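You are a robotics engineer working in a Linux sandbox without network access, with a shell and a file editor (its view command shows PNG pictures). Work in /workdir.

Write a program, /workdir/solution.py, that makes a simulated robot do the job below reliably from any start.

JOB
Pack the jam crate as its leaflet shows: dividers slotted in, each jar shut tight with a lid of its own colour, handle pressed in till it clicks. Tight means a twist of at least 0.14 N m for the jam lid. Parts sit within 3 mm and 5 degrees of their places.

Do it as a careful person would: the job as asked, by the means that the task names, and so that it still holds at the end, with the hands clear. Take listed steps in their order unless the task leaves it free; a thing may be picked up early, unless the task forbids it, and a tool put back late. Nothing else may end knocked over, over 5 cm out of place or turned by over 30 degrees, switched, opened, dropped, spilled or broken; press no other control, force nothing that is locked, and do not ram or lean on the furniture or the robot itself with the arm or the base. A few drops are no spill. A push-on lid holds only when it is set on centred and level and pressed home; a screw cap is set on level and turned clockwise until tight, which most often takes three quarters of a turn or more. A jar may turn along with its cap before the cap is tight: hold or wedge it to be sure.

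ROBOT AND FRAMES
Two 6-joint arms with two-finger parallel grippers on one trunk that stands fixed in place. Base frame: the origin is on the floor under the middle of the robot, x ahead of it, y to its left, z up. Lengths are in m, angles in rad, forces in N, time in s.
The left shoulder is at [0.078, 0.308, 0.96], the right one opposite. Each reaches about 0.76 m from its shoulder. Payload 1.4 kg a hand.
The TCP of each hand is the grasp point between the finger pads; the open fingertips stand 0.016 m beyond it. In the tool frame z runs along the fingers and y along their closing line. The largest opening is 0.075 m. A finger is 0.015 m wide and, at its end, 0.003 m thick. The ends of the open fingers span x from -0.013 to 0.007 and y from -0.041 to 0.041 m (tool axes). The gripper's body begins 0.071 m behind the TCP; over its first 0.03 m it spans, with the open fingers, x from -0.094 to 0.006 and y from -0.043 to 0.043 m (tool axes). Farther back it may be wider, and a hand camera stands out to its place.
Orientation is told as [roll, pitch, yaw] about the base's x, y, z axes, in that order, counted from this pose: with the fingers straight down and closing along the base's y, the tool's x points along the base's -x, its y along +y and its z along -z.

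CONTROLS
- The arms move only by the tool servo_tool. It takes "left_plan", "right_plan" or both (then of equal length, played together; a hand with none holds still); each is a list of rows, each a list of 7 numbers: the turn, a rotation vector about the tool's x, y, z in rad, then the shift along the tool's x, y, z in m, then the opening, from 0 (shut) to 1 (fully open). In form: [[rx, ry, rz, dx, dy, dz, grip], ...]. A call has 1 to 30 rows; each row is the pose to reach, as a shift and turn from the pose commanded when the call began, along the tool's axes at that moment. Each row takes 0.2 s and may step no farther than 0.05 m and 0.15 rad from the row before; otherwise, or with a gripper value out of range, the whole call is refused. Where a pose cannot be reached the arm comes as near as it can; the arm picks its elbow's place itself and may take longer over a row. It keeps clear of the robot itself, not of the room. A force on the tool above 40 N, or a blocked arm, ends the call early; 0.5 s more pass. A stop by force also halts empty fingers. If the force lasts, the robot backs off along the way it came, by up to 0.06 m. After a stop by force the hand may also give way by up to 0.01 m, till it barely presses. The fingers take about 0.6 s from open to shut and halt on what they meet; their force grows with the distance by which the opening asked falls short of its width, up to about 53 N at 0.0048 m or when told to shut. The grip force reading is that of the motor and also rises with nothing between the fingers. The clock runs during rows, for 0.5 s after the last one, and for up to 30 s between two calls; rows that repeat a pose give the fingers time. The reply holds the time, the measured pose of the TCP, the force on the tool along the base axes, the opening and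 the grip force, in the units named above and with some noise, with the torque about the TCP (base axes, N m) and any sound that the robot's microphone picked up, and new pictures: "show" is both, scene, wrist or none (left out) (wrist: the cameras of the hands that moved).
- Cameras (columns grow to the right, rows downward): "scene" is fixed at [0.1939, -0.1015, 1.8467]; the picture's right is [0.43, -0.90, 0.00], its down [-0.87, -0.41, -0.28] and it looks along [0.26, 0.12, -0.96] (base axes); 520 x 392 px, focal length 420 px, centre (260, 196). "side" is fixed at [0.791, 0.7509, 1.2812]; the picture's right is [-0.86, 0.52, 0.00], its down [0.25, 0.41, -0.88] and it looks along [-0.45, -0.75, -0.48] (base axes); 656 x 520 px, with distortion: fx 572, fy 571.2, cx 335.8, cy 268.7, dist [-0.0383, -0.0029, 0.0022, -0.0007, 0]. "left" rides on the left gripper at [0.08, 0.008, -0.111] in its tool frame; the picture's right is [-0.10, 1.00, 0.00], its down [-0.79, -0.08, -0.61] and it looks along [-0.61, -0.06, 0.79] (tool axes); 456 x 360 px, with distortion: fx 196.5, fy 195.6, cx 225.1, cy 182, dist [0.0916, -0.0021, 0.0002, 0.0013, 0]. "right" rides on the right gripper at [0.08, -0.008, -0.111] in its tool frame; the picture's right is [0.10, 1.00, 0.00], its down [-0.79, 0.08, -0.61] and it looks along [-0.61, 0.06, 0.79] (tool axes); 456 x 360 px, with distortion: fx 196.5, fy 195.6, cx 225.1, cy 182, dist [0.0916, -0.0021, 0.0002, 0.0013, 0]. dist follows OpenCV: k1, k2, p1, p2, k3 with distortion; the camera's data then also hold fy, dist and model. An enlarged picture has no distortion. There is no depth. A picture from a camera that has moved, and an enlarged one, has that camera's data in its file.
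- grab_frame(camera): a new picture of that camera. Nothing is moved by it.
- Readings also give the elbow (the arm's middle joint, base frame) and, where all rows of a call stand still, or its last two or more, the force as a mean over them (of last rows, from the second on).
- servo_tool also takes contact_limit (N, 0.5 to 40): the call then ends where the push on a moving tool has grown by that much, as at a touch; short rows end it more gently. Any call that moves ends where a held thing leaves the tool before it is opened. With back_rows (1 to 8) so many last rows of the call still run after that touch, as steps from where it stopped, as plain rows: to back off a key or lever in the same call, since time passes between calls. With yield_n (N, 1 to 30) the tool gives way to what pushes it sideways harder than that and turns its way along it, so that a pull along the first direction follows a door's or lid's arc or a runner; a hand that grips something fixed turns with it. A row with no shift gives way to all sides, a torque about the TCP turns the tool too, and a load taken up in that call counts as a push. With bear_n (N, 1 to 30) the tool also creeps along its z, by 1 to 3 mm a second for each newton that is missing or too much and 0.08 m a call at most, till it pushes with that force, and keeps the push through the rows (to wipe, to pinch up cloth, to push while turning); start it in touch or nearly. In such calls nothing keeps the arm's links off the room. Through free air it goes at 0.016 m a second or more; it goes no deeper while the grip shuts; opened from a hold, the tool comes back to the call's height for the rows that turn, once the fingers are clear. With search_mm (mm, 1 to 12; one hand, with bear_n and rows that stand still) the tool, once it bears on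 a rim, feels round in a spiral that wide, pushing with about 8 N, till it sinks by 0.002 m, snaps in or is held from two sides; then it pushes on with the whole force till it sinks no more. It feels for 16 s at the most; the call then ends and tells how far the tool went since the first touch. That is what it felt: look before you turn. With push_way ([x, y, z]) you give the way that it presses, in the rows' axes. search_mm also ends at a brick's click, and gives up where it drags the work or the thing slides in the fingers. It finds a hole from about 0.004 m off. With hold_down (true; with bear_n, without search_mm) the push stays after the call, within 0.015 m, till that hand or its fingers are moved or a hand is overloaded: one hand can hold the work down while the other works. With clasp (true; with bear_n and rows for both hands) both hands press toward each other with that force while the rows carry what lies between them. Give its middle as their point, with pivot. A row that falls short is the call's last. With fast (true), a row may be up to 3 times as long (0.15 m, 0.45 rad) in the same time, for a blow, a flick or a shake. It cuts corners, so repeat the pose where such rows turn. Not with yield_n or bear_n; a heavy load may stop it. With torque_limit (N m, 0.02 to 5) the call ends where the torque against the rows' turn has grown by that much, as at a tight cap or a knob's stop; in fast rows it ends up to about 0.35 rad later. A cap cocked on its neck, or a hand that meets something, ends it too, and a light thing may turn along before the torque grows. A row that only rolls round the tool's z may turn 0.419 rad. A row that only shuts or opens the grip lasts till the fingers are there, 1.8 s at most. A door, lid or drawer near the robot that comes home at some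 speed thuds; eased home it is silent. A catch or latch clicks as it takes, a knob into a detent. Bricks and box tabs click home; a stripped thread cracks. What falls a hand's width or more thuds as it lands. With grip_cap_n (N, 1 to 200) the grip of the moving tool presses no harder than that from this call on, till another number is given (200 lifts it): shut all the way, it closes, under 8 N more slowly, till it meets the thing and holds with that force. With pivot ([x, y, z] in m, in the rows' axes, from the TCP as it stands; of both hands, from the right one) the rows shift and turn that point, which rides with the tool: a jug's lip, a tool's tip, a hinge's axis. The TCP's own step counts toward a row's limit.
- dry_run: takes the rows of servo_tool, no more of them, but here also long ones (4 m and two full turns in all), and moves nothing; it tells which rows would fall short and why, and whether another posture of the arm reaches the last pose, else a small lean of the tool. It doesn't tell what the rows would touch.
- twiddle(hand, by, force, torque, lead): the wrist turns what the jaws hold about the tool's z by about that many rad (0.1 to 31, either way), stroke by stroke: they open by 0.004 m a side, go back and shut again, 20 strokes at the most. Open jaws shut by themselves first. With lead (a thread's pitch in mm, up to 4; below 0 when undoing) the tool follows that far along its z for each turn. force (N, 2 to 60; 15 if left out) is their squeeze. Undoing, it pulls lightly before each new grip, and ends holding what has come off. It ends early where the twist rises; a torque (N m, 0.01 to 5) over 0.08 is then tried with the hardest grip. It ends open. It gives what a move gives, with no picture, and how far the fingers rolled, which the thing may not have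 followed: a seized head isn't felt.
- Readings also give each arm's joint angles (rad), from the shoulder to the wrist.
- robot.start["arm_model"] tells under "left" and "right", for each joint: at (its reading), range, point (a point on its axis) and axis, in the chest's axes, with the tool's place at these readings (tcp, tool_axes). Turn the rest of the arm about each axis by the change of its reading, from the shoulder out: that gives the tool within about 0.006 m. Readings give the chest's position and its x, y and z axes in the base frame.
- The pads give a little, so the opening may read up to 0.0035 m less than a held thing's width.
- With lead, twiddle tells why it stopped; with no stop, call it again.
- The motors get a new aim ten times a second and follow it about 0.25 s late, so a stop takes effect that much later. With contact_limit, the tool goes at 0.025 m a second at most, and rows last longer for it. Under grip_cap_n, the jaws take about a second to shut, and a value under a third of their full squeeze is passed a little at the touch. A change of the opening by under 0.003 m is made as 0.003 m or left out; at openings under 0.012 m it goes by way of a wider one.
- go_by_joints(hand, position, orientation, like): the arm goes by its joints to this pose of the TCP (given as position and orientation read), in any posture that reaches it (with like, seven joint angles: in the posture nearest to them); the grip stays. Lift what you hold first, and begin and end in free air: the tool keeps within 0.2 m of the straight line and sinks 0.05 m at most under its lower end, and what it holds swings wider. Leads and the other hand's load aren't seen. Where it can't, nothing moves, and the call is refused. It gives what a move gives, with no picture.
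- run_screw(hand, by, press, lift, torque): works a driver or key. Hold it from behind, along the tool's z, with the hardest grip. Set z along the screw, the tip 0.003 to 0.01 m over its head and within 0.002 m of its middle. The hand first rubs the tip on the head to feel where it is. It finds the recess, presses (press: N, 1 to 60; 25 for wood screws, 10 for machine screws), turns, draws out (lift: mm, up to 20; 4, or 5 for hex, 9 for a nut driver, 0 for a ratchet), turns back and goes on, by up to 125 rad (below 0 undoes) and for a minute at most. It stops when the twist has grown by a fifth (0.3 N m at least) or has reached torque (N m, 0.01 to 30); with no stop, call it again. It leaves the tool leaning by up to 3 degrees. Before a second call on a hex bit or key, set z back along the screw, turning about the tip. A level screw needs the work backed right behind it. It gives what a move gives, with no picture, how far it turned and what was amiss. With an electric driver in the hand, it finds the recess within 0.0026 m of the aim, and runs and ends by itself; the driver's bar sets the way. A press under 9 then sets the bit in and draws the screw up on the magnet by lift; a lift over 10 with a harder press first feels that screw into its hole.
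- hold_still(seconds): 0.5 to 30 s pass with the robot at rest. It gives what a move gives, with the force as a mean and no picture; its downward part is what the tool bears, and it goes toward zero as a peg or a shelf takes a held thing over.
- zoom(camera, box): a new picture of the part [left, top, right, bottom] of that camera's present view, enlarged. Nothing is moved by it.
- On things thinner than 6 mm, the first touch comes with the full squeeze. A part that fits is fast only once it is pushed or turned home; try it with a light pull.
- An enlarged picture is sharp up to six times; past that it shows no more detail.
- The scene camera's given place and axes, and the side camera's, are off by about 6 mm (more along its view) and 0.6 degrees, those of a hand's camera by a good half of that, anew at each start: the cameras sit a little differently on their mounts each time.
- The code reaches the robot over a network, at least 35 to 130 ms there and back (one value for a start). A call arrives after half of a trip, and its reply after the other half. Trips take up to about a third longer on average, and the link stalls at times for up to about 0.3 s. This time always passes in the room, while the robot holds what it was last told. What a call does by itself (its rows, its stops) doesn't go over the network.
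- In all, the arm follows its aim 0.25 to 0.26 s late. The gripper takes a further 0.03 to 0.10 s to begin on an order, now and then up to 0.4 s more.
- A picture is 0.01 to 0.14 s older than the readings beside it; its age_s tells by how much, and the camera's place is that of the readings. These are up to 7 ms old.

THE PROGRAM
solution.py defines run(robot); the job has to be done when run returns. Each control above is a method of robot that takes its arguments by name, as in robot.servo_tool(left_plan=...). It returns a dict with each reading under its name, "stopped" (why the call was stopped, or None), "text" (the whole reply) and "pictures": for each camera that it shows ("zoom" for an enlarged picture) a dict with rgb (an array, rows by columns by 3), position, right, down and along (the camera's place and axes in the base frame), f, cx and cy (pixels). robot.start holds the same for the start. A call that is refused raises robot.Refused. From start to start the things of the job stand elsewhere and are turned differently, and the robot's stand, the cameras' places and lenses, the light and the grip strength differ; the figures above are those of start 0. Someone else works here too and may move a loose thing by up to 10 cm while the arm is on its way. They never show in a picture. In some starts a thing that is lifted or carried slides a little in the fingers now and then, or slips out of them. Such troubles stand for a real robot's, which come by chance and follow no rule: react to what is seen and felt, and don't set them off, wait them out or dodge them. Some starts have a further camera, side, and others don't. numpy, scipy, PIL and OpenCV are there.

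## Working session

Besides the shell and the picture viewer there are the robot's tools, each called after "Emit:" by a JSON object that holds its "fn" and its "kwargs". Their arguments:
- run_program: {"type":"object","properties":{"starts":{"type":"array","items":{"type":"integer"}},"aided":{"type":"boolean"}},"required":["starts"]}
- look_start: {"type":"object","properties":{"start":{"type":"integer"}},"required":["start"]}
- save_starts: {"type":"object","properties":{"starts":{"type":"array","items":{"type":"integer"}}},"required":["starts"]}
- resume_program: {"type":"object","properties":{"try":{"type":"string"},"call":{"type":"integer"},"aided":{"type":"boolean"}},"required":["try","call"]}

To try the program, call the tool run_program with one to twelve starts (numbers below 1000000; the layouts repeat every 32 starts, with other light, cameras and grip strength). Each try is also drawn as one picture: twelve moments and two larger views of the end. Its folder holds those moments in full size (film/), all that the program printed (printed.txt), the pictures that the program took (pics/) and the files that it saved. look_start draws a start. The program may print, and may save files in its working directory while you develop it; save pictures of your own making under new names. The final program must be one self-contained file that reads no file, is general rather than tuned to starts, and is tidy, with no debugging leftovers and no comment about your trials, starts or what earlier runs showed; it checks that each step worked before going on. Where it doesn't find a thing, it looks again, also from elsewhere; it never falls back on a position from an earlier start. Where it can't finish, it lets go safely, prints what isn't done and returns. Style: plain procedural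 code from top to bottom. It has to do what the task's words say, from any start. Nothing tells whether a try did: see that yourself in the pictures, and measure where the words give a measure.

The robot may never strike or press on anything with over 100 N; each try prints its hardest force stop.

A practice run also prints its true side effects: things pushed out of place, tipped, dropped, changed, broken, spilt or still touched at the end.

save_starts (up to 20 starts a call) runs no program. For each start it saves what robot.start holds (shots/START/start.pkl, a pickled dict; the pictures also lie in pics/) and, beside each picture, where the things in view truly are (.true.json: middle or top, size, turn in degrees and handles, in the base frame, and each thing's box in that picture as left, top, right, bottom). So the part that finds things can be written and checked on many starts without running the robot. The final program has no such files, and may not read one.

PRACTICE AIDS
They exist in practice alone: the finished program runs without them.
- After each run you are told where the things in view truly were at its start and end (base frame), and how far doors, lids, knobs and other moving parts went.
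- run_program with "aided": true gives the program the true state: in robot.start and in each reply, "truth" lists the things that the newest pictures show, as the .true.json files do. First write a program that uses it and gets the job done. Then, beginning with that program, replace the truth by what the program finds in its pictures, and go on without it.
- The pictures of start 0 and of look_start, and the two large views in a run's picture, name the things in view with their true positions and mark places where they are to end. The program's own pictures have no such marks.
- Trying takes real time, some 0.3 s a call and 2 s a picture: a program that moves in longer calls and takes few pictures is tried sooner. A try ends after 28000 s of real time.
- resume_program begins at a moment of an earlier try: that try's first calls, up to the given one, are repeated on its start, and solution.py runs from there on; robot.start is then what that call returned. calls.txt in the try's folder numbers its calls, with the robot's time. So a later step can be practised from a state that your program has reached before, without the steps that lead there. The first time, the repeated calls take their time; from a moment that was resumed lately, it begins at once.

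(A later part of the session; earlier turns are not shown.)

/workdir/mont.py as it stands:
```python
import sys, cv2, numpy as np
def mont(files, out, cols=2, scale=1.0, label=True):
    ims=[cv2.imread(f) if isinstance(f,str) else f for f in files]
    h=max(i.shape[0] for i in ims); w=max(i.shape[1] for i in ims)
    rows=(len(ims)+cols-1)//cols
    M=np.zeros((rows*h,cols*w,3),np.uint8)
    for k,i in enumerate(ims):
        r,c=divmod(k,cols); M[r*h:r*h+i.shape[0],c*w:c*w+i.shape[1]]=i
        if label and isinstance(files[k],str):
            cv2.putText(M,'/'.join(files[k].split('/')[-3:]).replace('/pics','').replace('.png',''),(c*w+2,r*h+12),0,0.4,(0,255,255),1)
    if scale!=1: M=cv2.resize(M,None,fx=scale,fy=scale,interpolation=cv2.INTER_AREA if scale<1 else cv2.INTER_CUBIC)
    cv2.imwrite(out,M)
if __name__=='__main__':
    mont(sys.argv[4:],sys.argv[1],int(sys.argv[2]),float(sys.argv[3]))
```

```bash
cd /workdir && sed -n 225,275p runs/021_start4/trace.txt | grep -v "lower" | cut -c1-170; python3 mont.py v/a.jpg 3 0.75 runs/021_start4/fit0{400,401,657,658,731,745}.jpg
```

```text
[318 321s] fit left  crate q 0.80 n 217 moved [-0.   0.  -0.   0.2  0.5 -0.5] other 0.79 
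[318 321s] down [ 0.1 -0.1 -0.3  1.6  0.4  0.6] [7.8, -7.4, 2.7]
[322 326s] fit left  crate q 0.78 n 226 moved [-0.1  0.   0.   0.1 -0.   0.6] other 0.78 
[323 326s] fit left  jar orange 1 q 0.67 n 132 moved [-0.2  0.2 -0.2  1.3  0.2  0.6] other 0.67 
[323 326s] LEFT AT jar orange 1 [-0.1  0.1 -0.2  1.2  0.4  0.1]
[323 326s] checkpoint
[323 326s] PLAN jar purple 2 -> crate right cost 4.3 pitch 35 [57.  28.7]
[326 339s] bare {}
[327 339s] fit right jar purple 2 q 0.71 n 184 moved [-0.1 -0.2  0.3  0.1 -1.   0.9] other 0.70 
[329 340s] fit right jar purple 2 q 0.62 n 183 moved [-0.  -0.2  0.2  0.6  0.2 -1.7]  
[334 345s] fit right jar purple 2 q 0.50 n 183 moved [ 0.1  0.   0.2 -0.8 -0.8  1.2]  
[334 345s] before close [ 0.2 -0.1  0.1  0.3  0.4  1.6]
[335 347s] width 0.0334
[339 350s] fit right jar purple 2 q 0.38 n 176 moved [-0.9  0.9  0.1 -0.3 -2.3  0.5] other 0.39 
[339 350s] deliver jar purple 2 crate 0.0
[341 355s] fit right jar purple 2 q 0.44 n 176 moved [-0.  -0.2  0.7  0.2 -0.   0.1] other 0.44 
[342 355s] fit right crate q 0.76 n 198 moved [ 0.1  0.3 -0.  -1.1  3.4 -0.5] other 0.72 
[344 357s] fit right crate q 0.76 n 220 moved [ 0.1 -0.   0.1 -0.6 -0.3  0. ]  
[345 357s] fit right jar purple 2 q 0.41 n 176 moved [-0.1 -0.2  0.4  0.2 -0.1  0.1] other 0.44 
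[346 358s] settled [ 0.  -0.   0.2 -0.   0.7 39. ]
[369 377s] fit right jar purple 2 q 0.41 n 176 moved [-0.1  0.  -0.3  0.1 -0.3 -0. ] other 0.42 
[370 377s] fit right crate q 0.75 n 240 moved [ 0.2  0.2  0.  -0.5  0.7  0.5] other 0.75 
[372 379s] fit right crate q 0.75 n 205 moved [-0.2 -0.   0.1 -0.9  0.1 -0.6]  
[373 379s] fit right jar purple 2 q 0.44 n 176 moved [ 0.2 -0.1  0.4  0.3  0.  -0.1] other 0.46 
[374 380s] settled [-0.2 -0.2  0.2  0.3  0.2 40.2]
```

View /workdir/v/a.jpg

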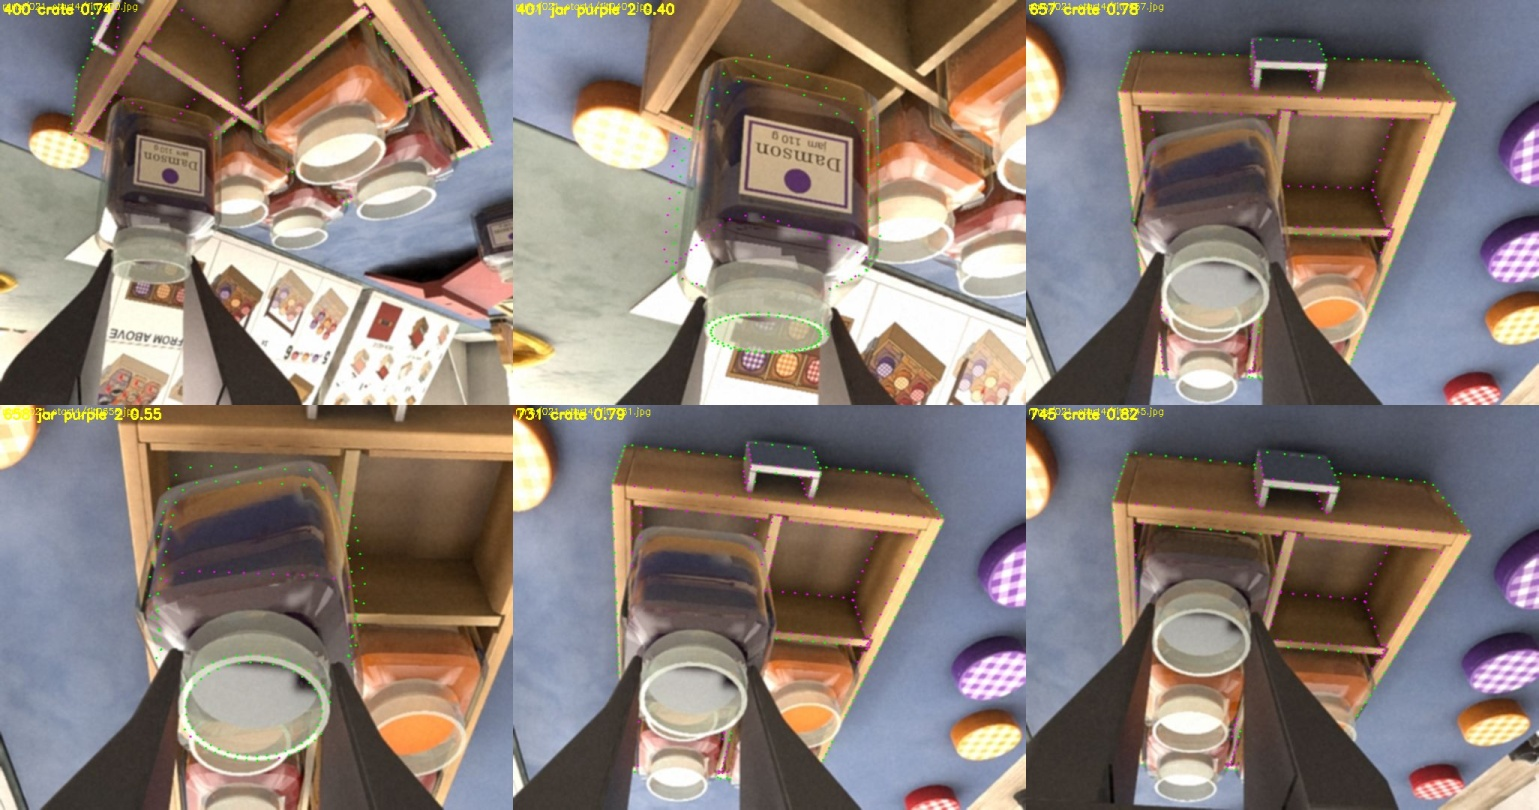

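```bash
cd /workdir && grep -n "jar purple 2" runs/021_start4/trace.txt | sed -n 1,60p | grep fit | cut -c1-150 | head -40; python3 mont.py v/a.jpg 3 0.75 runs/021_start4/fit0{327,334,339,345,373,427}.jpg
```

```text
13:[9 8s] fit scene jar purple 2 q 0.64 n 220 moved [-0.   0.1  4.3 -2.5 -0.5 -0.7]  
238:[327 339s] fit right jar purple 2 q 0.71 n 184 moved [-0.1 -0.2  0.3  0.1 -1.   0.9] other 0.70 
239:[329 340s] fit right jar purple 2 q 0.62 n 183 moved [-0.  -0.2  0.2  0.6  0.2 -1.7]  
240:[334 345s] fit right jar purple 2 q 0.50 n 183 moved [ 0.1  0.   0.2 -0.8 -0.8  1.2]  
243:[339 350s] fit right jar purple 2 q 0.38 n 176 moved [-0.9  0.9  0.1 -0.3 -2.3  0.5] other 0.39 
245:[341 355s] fit right jar purple 2 q 0.44 n 176 moved [-0.  -0.2  0.7  0.2 -0.   0.1] other 0.44 
248:[345 357s] fit right jar purple 2 q 0.41 n 176 moved [-0.1 -0.2  0.4  0.2 -0.1  0.1] other 0.44 
269:[369 377s] fit right jar purple 2 q 0.41 n 176 moved [-0.1  0.  -0.3  0.1 -0.3 -0. ] other 0.42 
272:[373 379s] fit right jar purple 2 q 0.44 n 176 moved [ 0.2 -0.1  0.4  0.3  0.  -0.1] other 0.46 
293:[397 399s] fit right jar purple 2 q 0.36 n 176 moved [ 0.4  0.4  0.2  0.1 -0.4 -0.3] other 0.38 
296:[401 401s] fit right jar purple 2 q 0.40 n 176 moved [ 0.4  0.2 -0.1 -0.  -0.  -0.2] other 0.40 
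319:[427 427s] fit right jar purple 2 q 0.34 n 176 moved [ 0.1  0.3  0.1  0.4 -0.4 -0.4] other 0.36 
329:[441 440s] fit right jar purple 2 q 0.48 n 183 moved [-0.7 -0.6  0.3  0.8  2.2  0.3] other 0.51 
333:[446 446s] fit scene jar purple 2 q 0.49 n 219 moved [-0.3 -0.2  0.  -0.1  1.4  0.5] other 0.50 
343:[456 455s] fit right jar purple 2 q 0.53 n 197 moved [ 0.1 -0.1  0.8  0.1  0.2 -0.4] other 0.55 
344:[458 456s] fit right jar purple 2 q 0.51 n 194 moved [ 0.3  0.2  0.5 -0.4  0.2  0.2]  
345:[462 460s] fit right jar purple 2 q 0.51 n 191 moved [ 0.2  0.2  0.   0.2 -1.   0.5]  
348:[466 464s] fit right jar purple 2 q 0.56 n 162 moved [ 0.3  0.1  0.4 -0.2  0.3  0.4] other 0.57 
350:[468 468s] fit right jar purple 2 q 0.55 n 163 moved [ 0.1  0.2  0.2 -0.4  0.1  0.3] other 0.54 
353:[472 471s] fit right jar purple 2 q 0.55 n 162 moved [ 0.  -0.  -0.   0.  -0.   0.1] other 0.55 
373:[497 492s] fit right jar purple 2 q 0.54 n 162 moved [-0.   0.1  0.  -0.2 -0.   0.1] other 0.54 
376:[501 494s] fit right jar purple 2 q 0.54 n 162 moved [-0.   0.  -0.1 -0.1 -0.1  0. ] other 0.54 
397:[526 514s] fit right jar purple 2 q 0.55 n 162 moved [ 0.  -0.   0.   0.2  0.  -0.1] other 0.55 
400:[530 516s] fit right jar purple 2 q 0.55 n 163 moved [ 0.   0.2  0.  -0.4  0.   0.2] other 0.55 
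422:[560 545s] fit right jar purple 2 q 0.57 n 162 moved [-0.   0.1 -0.1 -0.2 -0.1  0.1] other 0.57 
432:[574 558s] fit right jar purple 2 q 0.54 n 195 moved [0.2 0.1 0.4 0.3 0.3 1.2] other 0.57 
436:[579 564s] fit scene jar purple 2 q 0.50 n 212 moved [-0.2 -0.1  0.4  0.3 -1.5 -0.4] other 0.53 
446:[589 572s] fit right jar purple 2 q 0.53 n 197 moved [-0.2  0.1 -0.  -0.7  0.2 -0.1] other 0.55 
447:[591 574s] fit right jar purple 2 q 0.54 n 192 moved [ 0.   0.1  0.2 -0.1 -0.3  0.1]  
448:[593 576s] fit right jar purple 2 q 0.53 n 191 moved [ 0.  -0.1  0.2 -0.2  0.1 -0.5]  
451:[597 580s] fit right jar purple 2 q 0.61 n 162 moved [-0.6  0.   3.6  0.3 -0.8  0.7] other 0.61 
453:[599 585s] fit right jar purple 2 q 0.57 n 162 moved [ 0.2 -0.   0.9  0.   0.2  0.1] other 0.57 
456:[603 587s] fit right jar purple 2 q 0.53 n 162 moved [ 0.3  0.2 -0.  -0.4  0.3  0.3] other 0.53 
476:[628 608s] fit right jar purple 2 q 0.54 n 162 moved [ 0.1  0.1  0.1 -0.3  0.1  0.2] other 0.54 
479:[632 610s] fit right jar purple 2 q 0.52 n 162 moved [ 0.1  0.   0.  -0.2  0.1  0.2] other 0.52 
499:[654 629s] fit right jar purple 2 q 0.54 n 162 moved [ 0.2  0.   0.1 -0.1  0.2  0.1] other 0.54 
502:[658 630s] fit right jar purple 2 q 0.55 n 162 moved [ 0.1 -0.   0.  -0.   0.1  0. ] other 0.55 
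525:[689 660s] fit right jar purple 2 q 0.59 n 162 moved [-0.3  0.1  0.4 -0.1 -0.4 -0. ] other 0.60 
534:[702 673s] fit right jar purple 2 q 0.58 n 195 moved [-0.2  0.   1.5  0.2  0.3  0.2] other 0.58 
538:[707 679s] fit scene jar purple 2 q 0.64 n 214 moved [ 0.1 -0.4 12.8 -0.2 -0.2 -1. ] other 0.52 
```

View /workdir/v/a.jpg

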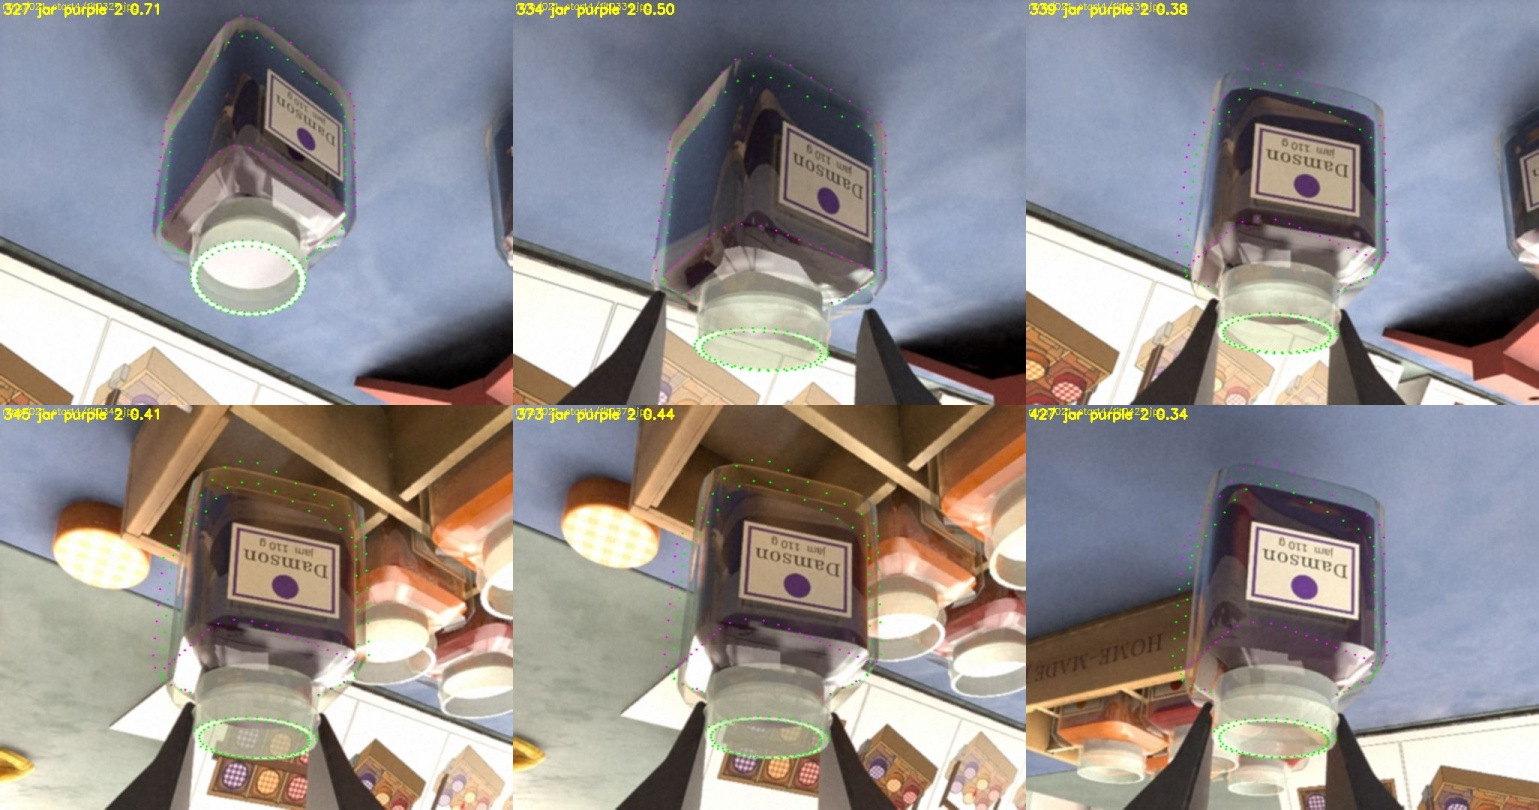

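```bash
cd /workdir && grep -B3 -A7 "turn .* 0\.[4-9][0-9]$" runs/021_start9/trace.txt | grep -v "turn \|checkpoint\|PLAN" | cut -c1-150 | head -50; echo; sed -n 725,751p runs/021_start1/trace.txt | cut -c1-170
```

```text
[552 556s] fit right crate q 0.80 n 180 moved [ 0.7  0.5 -0.1 -1.4  0.2 -0. ] other 0.80 
[553 556s] fit right jar red 2 q 0.47 n 52 moved [-0.5  0.6 -6.4 -0.3 -0.9 -0.5]  
[553 556s] askew jar red 2 -6.1 0.03
[555 558s] fit right crate q 0.77 n 197 moved [ 0.   0.5  0.1 -0.2  0.3  0.3] other 0.77 
[556 558s] fit right jar red 2 q 0.42 n 52 moved [-0.4  0.1  0.9 -0.1 -0.1 -0.1]  
[556 558s] askew jar red 2 -5.2 -0.10
[558 559s] fit right crate q 0.73 n 206 moved [ 0.   0.3  0.1 -0.1  0.1  0.3] other 0.73 
--
[661 660s] fit right crate q 0.76 n 215 moved [ 0.8  0.7 -0.2 -1.4  1.   0.9] other 0.76 
[662 660s] fit right jar purple 1 q 0.39 n 57 moved [ 0.2 -0.2 -2.4 -1.1  1.3 -0.6]  
[662 660s] askew jar purple 1 -3.5 -0.04
[664 662s] fit right crate q 0.73 n 215 moved [ 0.1  0.1 -0.  -0.1 -0.4  0.1] other 0.74 
[665 662s] fit right jar purple 1 q 0.38 n 52 moved [ 0.  -0.1 -1.   0.7 -0.2  0. ]  
[665 662s] askew jar purple 1 -4.5 -0.07
[667 663s] fit right crate q 0.79 n 217 moved [ 0.   0.1 -0.1  0.2  0.5  0.2] other 0.79 
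--
[768 767s] fit right crate q 0.53 n 102 moved [ 0.1  0.1 -0.5 -1.7  0.8  1.3] other 0.54 
[769 767s] fit right jar red 1 q 0.23 n 124 moved [-0.7 -0.3 -1.8  1.6  1.8  2.3]  REJECTED
[773 771s] fit right crate q 0.59 n 151 moved [ 0.   0.4 -0.3  0.1  0.8  0.6] other 0.61 
[774 771s] fit right lid red 2 q 0.67 n 84 moved [-0.8  0.9  0.4 -0.8 -0.7 -0.7] other 0.66 
[774 771s] LEFT AT lid red 2 [-0.1  0.1  0.  -0.1 -0.1 -0.1]
--
[867 863s] fit right crate q 0.71 n 147 moved [ 0.4 -0.3 -0.5 -0.7  0.7 -0.4] other 0.71 
[868 863s] fit right jar purple 2 q 0.40 n 44 moved [ 0.1 -0.  -1.7 -0.1 -1.3 -0.8]  
[868 863s] askew jar purple 2 -2.2 -0.04
[870 864s] fit right crate q 0.67 n 183 moved [ 0.  -0.4 -0.2 -0.2  0.2  0.3] other 0.68 
[871 864s] fit right jar purple 2 q 0.40 n 42 moved [ 0.  -0.1  0.3 -0.1 -0.7 -0. ]  
[871 864s] askew jar purple 2 -1.9 -0.05
[873 866s] fit right crate q 0.68 n 152 moved [ 0.  -0.4 -0.   0.1  0.1  0.6] other 0.68 
--
[977 969s] fit right crate q 0.62 n 189 moved [-0.   0.6 -0.8 -2.2  0.4  0.1] other 0.63 
[978 969s] fit right jar orange 2 q 0.44 n 45 moved [ 0.2  0.1 -4.7  1.1  0.5  0.1]  
[978 969s] askew jar orange 2 -4.6 -0.04
[980 970s] fit right crate q 0.68 n 182 moved [ 0.   0.2 -0.2 -0.1  0.4  0.3] other 0.68 
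[981 970s] fit right jar orange 2 q 0.42 n 46 moved [ 0.3 -0.   1.8  0.2  0.2 -0. ]  
[981 970s] askew jar orange 2 -2.8 -0.08
[983 972s] fit right crate q 0.76 n 137 moved [-0.2  0.1 -0.1  0.2  0.3  0.1] other 0.76 
--
[1083 1071s] fit right crate q 0.73 n 173 moved [ 0.3  0.2 -1.1 -0.   1.4 -0.3] other 0.75 
[1084 1071s] fit right jar orange 1 q 0.33 n 50 moved [-0.2 -0.4  2.5  1.6  0.2  0.1]  REJECTED
[1088 1075s] fit right crate q 0.72 n 217 moved [ 0.1  0.3 -0.4 -0.8  0.5  1.1] other 0.71 
[1089 1075s] fit right lid orange 2 q 0.57 n 84 moved [-0.6  0.4  0.4  0.8  1.1 -0.1] other 0.59 
[1089 1075s] LEFT AT lid orange 2 [-0.1  0.   0.   0.1  0.1 -0. ]

[978 935s] turn 225 [ 1.3  2.4 56.1] [-2.3, -2.0, 3.2] 0.14
[981 939s] fit right lid purple 2 q 0.82 n 70 moved [ 0.1  0.6  0.1  0.3  0.8 -1.4]  
[983 941s] width 0.0386
[985 943s] turn 232 [ 1.2  0.1 57.2] [6.5, 1.1, 2.9] 0.11
[986 944s] turn 240 [ 1.5  0.6 56.3] [-5.0, -2.0, 3.4] 0.12
[987 945s] turn 247 [ 1.3  0.7 56.7] [3.0, 0.5, 3.2] 0.06
[988 946s] turn 255 [ 1.3  1.3 55.8] [-4.1, -1.7, 2.6] 0.18
[989 947s] turn 262 [ 2.2  0.9 56.7] [8.1, 2.1, 2.7] 0.22
[990 948s] turn 266 [ 0.6  0.8 55.8] [-3.8, -1.8, 2.7] 0.23
[991 949s] turn 270 [ 0.9  1.1 56.2] [1.5, 0.7, 2.9] 0.19
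[992 950s] turn 274 [ 1.2  1.7 56. ] [0.6, 0.5, 3.2] 0.15
[993 950s] turn 281 [ 1.9  2.6 56.1] [5.9, 1.0, 3.4] 0.36
[994 951s] turn 285 [ 1.8  3.1 55.3] [-3.6, -1.0, 2.3] 0.35
[995 952s] turn 289 [ 1.1  2.9 55.5] [-2.6, -1.4, 2.6] 0.34
[996 953s] turn 292 [ 2.8  3.2 55. ] [-9.4, -4.8, 1.9] 0.82
[998 954s] fit right crate q 0.65 n 150 moved [ 1.2  1.2 -1.3 -1.2  3.3  0.7] other 0.60 
[999 954s] fit right jar purple 1 q 0.34 n 68 moved [-0.  -0.1 -0.2 -1.6  0.4  0.4]  
[999 954s] askew jar purple 1 -1.9 -0.02
[1001 955s] fit right crate q 0.62 n 137 moved [-0.   0.2 -0.1 -0.3  0.2  0.1] other 0.65 
[1002 955s] fit right jar purple 1 q 0.39 n 42 moved [-0.  -0.   2.  -1.8  0.5  0.1]  
[1002 955s] askew jar purple 1 0.1 -0.16
[1006 959s] fit right crate q 0.58 n 128 moved [-0.1 -0.2 -0.2  0.4 -0.5  0.8] other 0.59 
[1007 959s] fit right lid purple 2 q 0.59 n 81 moved [0.7 2.2 0.  2.7 3.2 0.3] other 0.13 
[1007 959s] SLIPPED lid purple 2
[1007 959s] LEFT AT lid purple 2 [ 0.8  2.1 -0.   2.5  2.7  0.2]
[1007 959s] SETBACK 1 False
[1010 965s] fit scene crate q 0.71 n 497 moved [ 0.2  0.  -1.7 -2.1  2.   0.4] other 0.72 
```

```bash
cd /workdir && sed -n 1100,1156p runs/021_start4/trace.txt | cut -c1-170 | awk 'NR<28 || NR>46'; grep -n -B12 -A3 "force\b.*N\|above 40" runs/021_start2/trace.txt | cut -c1-230 | tail -22
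```

```text
[1475 1437s] lower [-0.1 -0.   0.2  2.3 -0.5 26.4] lag 15.5 [5.9, 2.9, 9.7]
[1476 1438s] lower [-0.8 -0.   0.1  1.1 -1.3 26.1] lag 15.8 [3.2, 1.9, 10.6]
[1477 1438s] lower [-0.5 -0.1  0.  -0.2 -0.6 25.7] lag 16.0 [-6.2, -2.0, 7.6]
[1481 1442s] fit scene crate q 0.24 n 465 moved [0.  0.1 0.  0.6 1.  2.2]  REJECTED
[1482 1442s] fit scene handle q 0.51 n 183 moved [-1.8 -1.5 -1.5 10.5 -7.3  0.6] other 0.20 
[1482 1442s] SLIPPED handle
[1483 1442s] fit right handle q 0.63 n 85 moved [ 0.9  0.1  0.8 -1.5  2.  -1.4] other 0.64 
[1484 1442s] fit right crate q 0.76 n 297 moved [ 1.   0.1 -1.2 -0.8  5.3  1.2] other 0.70 
[1486 1445s] fit right crate q 0.76 n 238 moved [ 0.3 -0.4 -0.6  0.4  2.8 -0.4]  
[1487 1445s] fit right handle q 0.58 n 88 moved [ 0.4 -0.6  0.3  0.9  1.1  0.2] other 0.60 
[1491 1449s] settled [-0.3 -0.  -0.   0.1 -0.8 27.8]
[1492 1450s] lower [-0.1 -0.1 -0.  -0.3 -0.9 25.2] lag 0.4 [7.8, 3.9, 1.2]
[1493 1450s] lower [-0.1  0.1  0.   0.7  0.2 22. ] lag 0.2 [-6.3, -3.6, 0.7]
[1494 1451s] lower [ 0.1 -0.1 -0.1 -0.3 -0.1 21.5] lag 2.7 [-10.3, -5.4, -1.8]
[1495 1452s] lower [-0.2  0.2 -0.1  0.1 -0.5 21.2] lag 5.4 [-0.4, 0.7, 2.9]
[1496 1453s] lower [-0.4  0.  -0.1 -0.  -0.7 21.3] lag 8.5 [2.0, 3.0, 4.2]
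[1497 1454s] lower [-0.3  0.1 -0.1 -0.1 -0.4 20.9] lag 8.7 [-7.2, -2.5, 1.2]
[1498 1454s] lower [-0.3  0.1 -0.1 -0.2 -0.8 20.9] lag 9.3 [-2.1, -0.4, 2.6]
[1499 1455s] lower [ 0.2 -0.2  0.   0.6 -0.4 20.5] lag 9.5 [-4.5, -1.3, 2.1]
[1500 1456s] lower [ 0.2 -0.1  0.   0.6 -0.7 20.7] lag 10.3 [0.7, 1.2, 5.0]
[1501 1457s] lower [-0.  -0.2  0.1  0.9 -0.6 20.7] lag 10.9 [1.9, 3.0, 5.2]
[1502 1458s] lower [-0.3 -0.1  0.   0.9 -0.6 20.9] lag 11.7 [2.9, 1.5, 5.1]
[1503 1458s] lower [-0.5 -0.3  0.   0.7 -0.7 20.8] lag 12.2 [3.9, 3.9, 6.4]
[1504 1459s] lower [ 0.1  0.1  0.2 -0.4 -0.4 20. ] lag 12.0 [-10.0, -2.7, 0.8]
[1505 1460s] lower [ 0.3  0.2  0.2 -0.1 -0.8 19.8] lag 12.4 [-3.9, 0.7, 3.0]
[1506 1461s] lower [ 0.3  0.   0.1  0.2 -0.9 19.8] lag 13.1 [-7.1, -1.9, 4.3]
[1507 1462s] lower [ 0.  -0.   0.1  0.5 -1.4 20.3] lag 14.1 [8.5, 6.0, 6.8]
[1533 1482s] lower [-0.2 -0.1  0.1  0.4 -0.2 21.7] lag 12.4 [2.6, 1.6, 4.9]
[1534 1483s] lower [-0.4 -0.  -0.1 -0.3 -0.8 21.5] lag 12.8 [1.4, 1.2, 4.1]
[1535 1484s] lower [ 0.1 -0.2 -0.  -0.4  0.1 21. ] lag 12.9 [-9.6, -1.7, 1.4]
[1536 1484s] lower [ 0.3  0.1 -0.  -0.6 -1.  21.5] lag 14.0 [3.3, 2.2, 4.8]
[1537 1485s] lower [ 0.5  0.1  0.  -0.1 -1.  21.4] lag 14.5 [5.8, 4.1, 4.8]
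[1538 1486s] lower [-0.   0.1  0.   0.4 -1.  20.9] lag 14.6 [3.3, 2.0, 5.2]
[1539 1487s] lower [-0.2 -0.   0.1  2.6  0.4 20.4] lag 14.7 [2.8, 2.0, 6.8]
[1540 1488s] lower [-0.5 -0.3  0.   0.8 -0.7 20.9] lag 15.9 [4.0, 2.8, 4.9]
[1541 1488s] lower [-0.6 -0.3  0.   0.9 -0.4 20.8] lag 16.4 [3.1, 2.2, 5.5]
[1544 1492s] SETBACK 4 False
[1544 1492s] deliver handle rack 0.0
884-[1145 1051s] fit left  jar red 2 q 0.44 n 50 moved [-0.3 -0.1  2.  -0.3 -0.7  0.4]  
885-[1145 1051s] askew jar red 2 -0.5 -0.11
886-[1149 1054s] fit left  crate q 0.76 n 265 moved [-0.1 -0.1 -0.3 -0.2 -0.1  1. ] other 0.76 
887-[1150 1054s] fit left  lid red 1 q 0.39 n 84 moved [ 1.2  0.5 -0.1 -0.1 -0.5 -0.7] other 0.42 
888-[1150 1054s] LEFT AT lid red 1 [ 0.1  0.1 -0.   0.  -0.2 -0.1]
889-[1150 1054s] checkpoint
890-[1150 1054s] PLAN lid purple 2 -> jar purple 2 left cost 1.6 pitch 15 [0. 0.]
891-[1152 1060s] bare {}
892-[1153 1060s] fit left  lid purple 2 q 0.46 n 84 moved [-1.1  0.8 -0.1 -0.3 -1.  -1.5] other 0.50 
893-[1155 1061s] fit left  lid purple 2 q 0.50 n 84 moved [-0.9  0.6  0.  -0.3 -0.3  0.8]  
894-[1161 1065s] fit left  lid purple 2 q 0.47 n 84 moved [-0.7  0.6 -0.1 -0.2 -0.1 -0.4]  
895-[1161 1065s] before close [ 0.1 -0.4 -0.2 -1.4 -1.1 -2.2]
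896:[1164 1067s]    call servo_tool {} F [0.7, -0.9, -1.2] M [0.02, -0.02, 0.01] w 0.0441 stopped in row 1 (left hand): the force on the tool passed its limit at 40  ['stops so far: 1, the hardest at 40 N']
897-[1164 1068s] width 0.0441
898-[1165 1068s]    call servo_tool {} F [0.1, 0.2, 0.9] M [0.03, 0.02, 0.0] w 0.056 None ['stops so far: 1, the hardest at 40 N']
899-[1165 1069s] SETBACK 12 False
```

```bash
cd /workdir && sed -n 899,925p runs/021_start2/trace.txt | cut -c1-150; ls runs/021_start2/fit11[5-9]*; python3 mont.py v/a.jpg 3 0.75 runs/021_start2/fit{1153,1161,1168,1169}.jpg  runs/021_start4/fit14{57,82,83,86}.jpg 2>&1 | tail -1; sed -n 1068,1090p runs/021_start4/trace.txt | cut -c1-150
```

```text
[1165 1069s] SETBACK 12 False
[1166 1069s]    call servo_tool {} F [-4.0, 1.8, -1.2] M [-0.01, -0.12, 0.04] w 0.056 None ['stops so far: 1, the hardest at 40 N']
[1167 1070s]    call servo_tool {} F [-0.1, 0.3, -1.7] M [-0.04, -0.07, 0.01] w 0.056 None ['stops so far: 1, the hardest at 40 N']
[1168 1071s]    call servo_tool {} F [0.3, 0.5, -1.6] M [0.1, 0.04, 0.0] w 0.056 None ['stops so far: 1, the hardest at 40 N']
[1169 1075s] fit scene crate q 0.69 n 579 moved [-0.2  0.  -1.4 -1.3  2.4 -0.5] other 0.34 
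[1169 1075s] SLIPPED crate
[1170 1075s] fit scene rack q 0.71 n 677 moved [ 0.2 -0.1  0.   0.2  0.3  0.6] other 0.71 
[1171 1075s] fit scene lid purple 2 q 0.46 n 84 moved [-0.4  0.8 -0.  -1.8 -0.2 -5.9] other 0.46 
[1172 1075s] fit scene lid orange 1 q 0.66 n 84 moved [-0.7  0.3  0.  -0.3  0.9  7.3] other 0.66 
[1173 1075s] fit scene lid red 2 q 0.64 n 84 moved [ 0.3  0.6 -0.1 -0.1  0.2  1.1] other 0.62 
[1174 1075s] checkpoint
[1174 1075s] PLAN lid purple 2 -> jar purple 2 left cost 1.6 pitch 15 [0. 0.]
[1175 1075s]    call servo_tool {} F [-1.5, 2.4, 1.2] M [-0.01, 0.03, -0.02] w 0.056 None ['stops so far: 1, the hardest at 40 N']
[1176 1081s] bare {}
[1177 1081s] fit left  lid purple 2 q 0.50 n 84 moved [-1.1  1.  -0.1 -1.8 -1.  -0. ] other 0.50 
[1178 1081s]    call servo_tool {} F [0.7, -0.6, 1.1] M [0.08, 0.04, 0.0] w 0.056 None ['stops so far: 1, the hardest at 40 N']
[1179 1082s] fit left  lid purple 2 q 0.52 n 84 moved [-0.6  0.6 -0.3  0.   0.4  0. ]  
[1180 1082s]    call servo_tool {} F [-6.2, 4.3, 1.6] M [0.01, -0.14, 0.09] w 0.056 None ['stops so far: 1, the hardest at 40 N']
[1181 1084s] fit left  lid purple 2 q 0.48 n 84 moved [-0.4  0.4 -0.4 -0.5  0.5 -0.3]  
[1181 1084s] before close [-0.2 -0.1 -0.3  0.7 -0.6  0.1]
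[1182 1084s]    call servo_tool {} F [-1.9, 1.6, 0.6] M [-0.03, -0.04, 0.04] w 0.0386 None ['stops so far: 1, the hardest at 40 N']
[1182 1086s] width 0.0386
[1183 1086s]    call servo_tool {} F [-4.3, 1.5, -2.2] M [-0.04, -0.09, 0.08] w 0.0386 None ['stops so far: 1, the hardest at 40 N']
[1184 1087s]    call servo_tool {} F [0.3, -0.1, -1.9] M [-0.05, -0.08, -0.04] w 0.0386 None ['stops so far: 1, the hardest at 40 N']
[1185 1088s] fit left  lid purple 2 q 0.62 n 68 moved [-0.1  0.5  0.4  0.   0.   0.2] other 0.62 
[1185 1088s] deliver lid purple 2 jar purple 2 1.6
[1186 1088s]    call servo_tool {} F [-2.9, 3.3, 0.0] M [-0.02, -0.05, 0.04] w 0.0386 None ['stops so far: 1, the hardest at 40 N']
runs/021_start2/fit1150.jpg
runs/021_start2/fit1153.jpg
runs/021_start2/fit1155.jpg
runs/021_start2/fit1161.jpg
runs/021_start2/fit1169.jpg
runs/021_start2/fit1170.jpg
runs/021_start2/fit1171.jpg
runs/021_start2/fit1172.jpg
runs/021_start2/fit1173.jpg
runs/021_start2/fit1177.jpg
runs/021_start2/fit1179.jpg
runs/021_start2/fit1181.jpg
runs/021_start2/fit1185.jpg
runs/021_start2/fit1187.jpg
runs/021_start2/fit1188.jpg
runs/021_start2/fit1189.jpg
runs/021_start2/fit1191.jpg
runs/021_start2/fit1192.jpg
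AttributeError: 'NoneType' object has no attribute 'shape'
[1428 1394s] fit right lid orange 1 q 0.68 n 84 moved [0.3 1.2 0.3 0.6 1.3 0.4] other 0.68 
[1428 1394s] LEFT AT lid orange 1 [0.  0.2 0.  0.1 0.1 0.1]
[1428 1394s] checkpoint
[1428 1394s] PLAN handle -> crate right cost 0.0 pitch 10 [0. 0.]
[1430 1398s] bare {}
[1431 1398s] fit right rack q 0.74 n 370 moved [ 0.3  0.2  1.6 -3.6  0.5  0.5] other 0.74 
[1432 1398s] fit right handle q 0.87 n 104 moved [ 0.6 -0.3  0.6  3.  -0.   0.9] other 0.88 
[1434 1400s] fit right handle q 0.86 n 109 moved [ 0.3 -0.1  0.3  0.7  0.3 -0.7]  
[1439 1404s] fit right handle q 0.86 n 107 moved [ 0.1 -0.4  0.1 -0.4  1.9 -0.4]  
[1439 1404s] before close [ 0.1  0.3 -0.1 -1.9 -0.6  1.1]
[1442 1407s] width 0.0128
[1444 1408s] fit right handle q 0.75 n 58 moved [ 0.  -0.4  0.1  0.7  0.  -0.1] other 0.77 
[1444 1408s] deliver handle crate 0.0
[1446 1414s] fit right handle q 0.57 n 58 moved [-0.  -0.1 -0.   0.1 -0.1  0.1] other 0.57 
[1447 1414s] fit right crate q 0.77 n 182 moved [ 0.1 -0.2 -1.7 -1.3  3.6 -0.1] other 0.76 
[1449 1416s] fit right crate q 0.85 n 120 moved [-0.2 -0.1 -0.4 -0.3 -0.5 -1.6]  
[1450 1416s] fit right handle q 0.63 n 58 moved [-0.   0.1  0.  -0.3 -0.1  0.3] other 0.61 
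[1460 1424s] settled [-0.2 -0.2 -0.   1.  -1.  27. ]
[1461 1425s] lower [-0.2 -0.2 -0.   1.  -0.8 26.6] lag 2.6 [-4.0, -1.4, 4.4]
[1462 1426s] lower [-0.2 -0.1 -0.   0.7 -0.9 26.5] lag 5.5 [-2.9, -0.3, 5.4]
[1463 1427s] lower [-0.2 -0.2 -0.   1.  -1.1 26.4] lag 8.4 [0.6, 1.4, 8.4]
[1464 1428s] lower [-0.3 -0.1 -0.1  0.2 -1.1 26. ] lag 8.6 [-8.9, -4.4, 4.9]
[1465 1429s] lower [ 0.  -0.2 -0.1  0.4 -1.  26.1] lag 9.3 [-5.2, -1.1, 5.1]
```

```bash
cd /workdir && python3 mont.py v/a.jpg 3 0.75 runs/021_start2/fit{1153,1161,1169}.jpg  runs/021_start4/fit14{49,50,81,82,84,86}.jpg 2>&1 | tail -1
```

```text
(no output)
```

View /workdir/v/a.jpg

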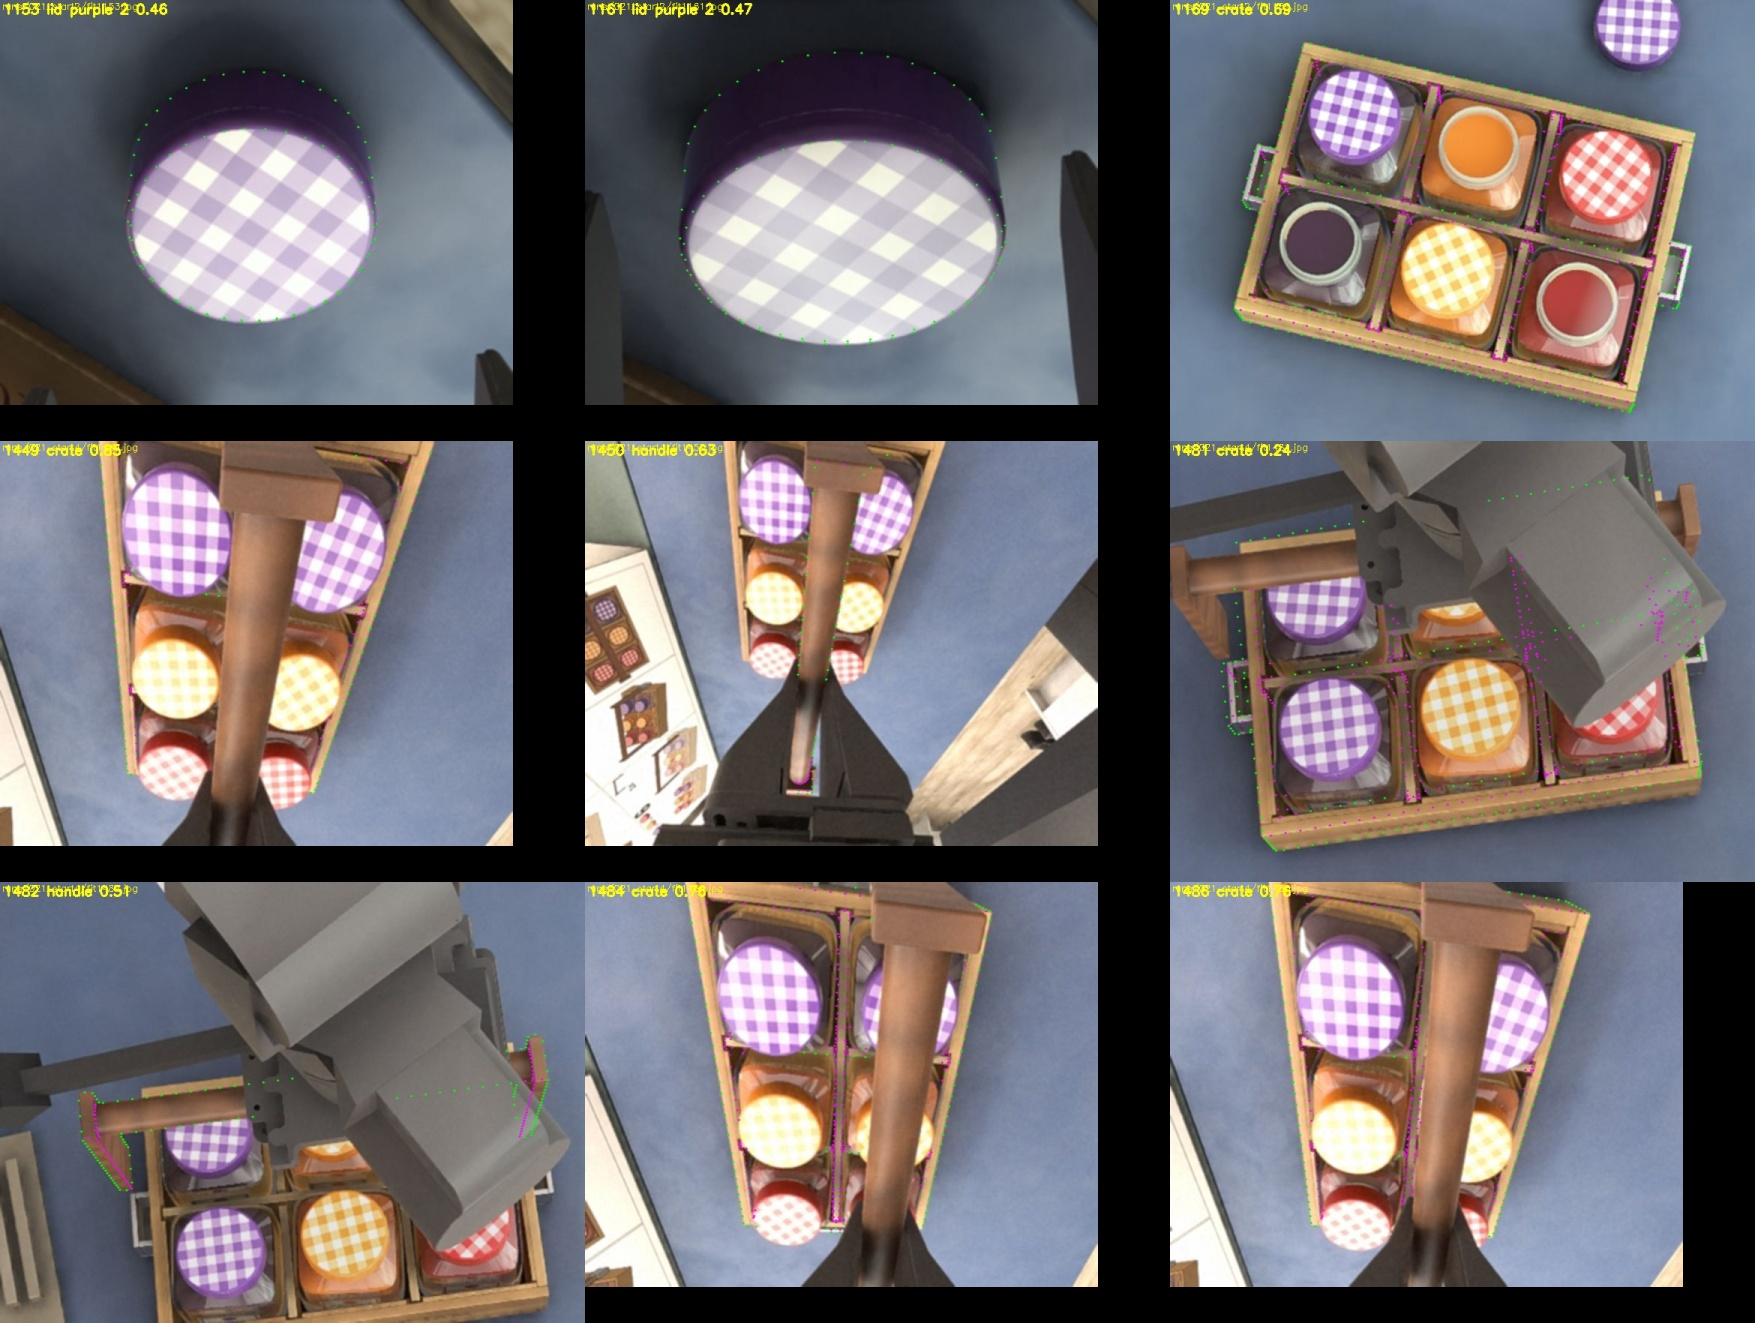

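```bash
cd /workdir && head -c 700 shots/9/pics/000_scene.true.json; echo; ls runs/021_start9/state* | tr '\n' ' '; grep -n "PLAN" runs/021_start9/trace.txt | cut -c1-100 | tail -8; sed -n 440,452p runs/021_start9/calls.txt | cut -c1-100; ls dev
```

```text
{"time_s": 0.0, "things": [{"name": "jam crate", "centre": [0.515, -0.08, 0.76], "size": [0.201, 0.125, 0.04], "yaw": -90.0, "tilt": 0, "foot_top_z": [0.74, 0.78], "box": [203, 161, 285, 244]}, {"name": "short divider", "centre": [0.53, -0.228, 0.763], "size": [0.114, 0.004, 0.034], "yaw": 1.0, "tilt": 0, "foot_top_z": [0.746, 0.78], "box": [186, 150, 220, 182]}, {"name": "short divider", "centre": [0.531, -0.268, 0.763], "size": [0.114, 0.004, 0.034], "yaw": 1.0, "tilt": 0, "foot_top_z": [0.746, 0.78], "box": [177, 140, 211, 172]}, {"name": "long divider", "centre": [0.532, -0.308, 0.763], "size": [0.17, 0.004, 0.034], "yaw": 1.0, "tilt": 0, "foot_top_z": [0.746, 0.78], "box": [159, 124, 20
runs/021_start9/state0039.pkl runs/021_start9/state0065.pkl runs/021_start9/state0089.pkl runs/021_start9/state0133.pkl runs/021_start9/state0172.pkl runs/021_start9/state0207.pkl runs/021_start9/state0228.pkl runs/021_start9/state0264.pkl runs/021_start9/state0304.pkl runs/021_start9/state0341.pkl runs/021_start9/state0374.pkl runs/021_start9/state0413.pkl runs/021_start9/state0453.pkl runs/021_start9/state0564.pkl runs/021_start9/state0673.pkl runs/021_start9/state0774.pkl runs/021_start9/state0879.pkl runs/021_start9/state0989.pkl runs/021_start9/state1089.pkl runs/021_start9/state1137.pkl 299:[413 413s] PLAN jar purple 1 -> crate left cost 4.3 pitch 35 [ 57.  -28.7]
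323:[453 451s] PLAN lid red 1 -> jar red 2 right cost 0.1 pitch 10 [0. 0.]
406:[564 563s] PLAN lid purple 1 -> jar purple 1 right cost 0.2 pitch 10 [0. 0.]
489:[673 667s] PLAN lid red 2 -> jar red 1 right cost 0.3 pitch 15 [0. 0.]
564:[774 771s] PLAN lid purple 2 -> jar purple 2 right cost 0.5 pitch 10 [0. 0.]
645:[879 870s] PLAN lid orange 1 -> jar orange 2 right cost 0.6 pitch 10 [0. 0.]
727:[989 976s] PLAN lid orange 2 -> jar orange 1 right cost 1.6 pitch 10 [0. 0.]
802:[1089 1075s] PLAN handle -> crate right cost 0.0 pitch 10 [0. 0.]
440 440.4 s servo_tool
441 441.2 s servo_tool
442 442.0 s servo_tool
443 442.8 s servo_tool
444 443.6 s servo_tool
445 444.4 s servo_tool
446 446.2 s servo_tool
447 447.0 s servo_tool
448 447.1 s zoom
449 448.1 s servo_tool
450 449.1 s servo_tool
451 450.6 s servo_tool
452 450.7 s zoom
bundle.py
e1.py
e10.py
e11.py
e12.py
e13.py
e2.py
e3.py
e4.py
e5.py
e6.py
e7.py
e8.py
e9.py
evsearch.py
kin0.py
mock.py
off.py
plans.sh
shapes.py
st.py
trace.py
```

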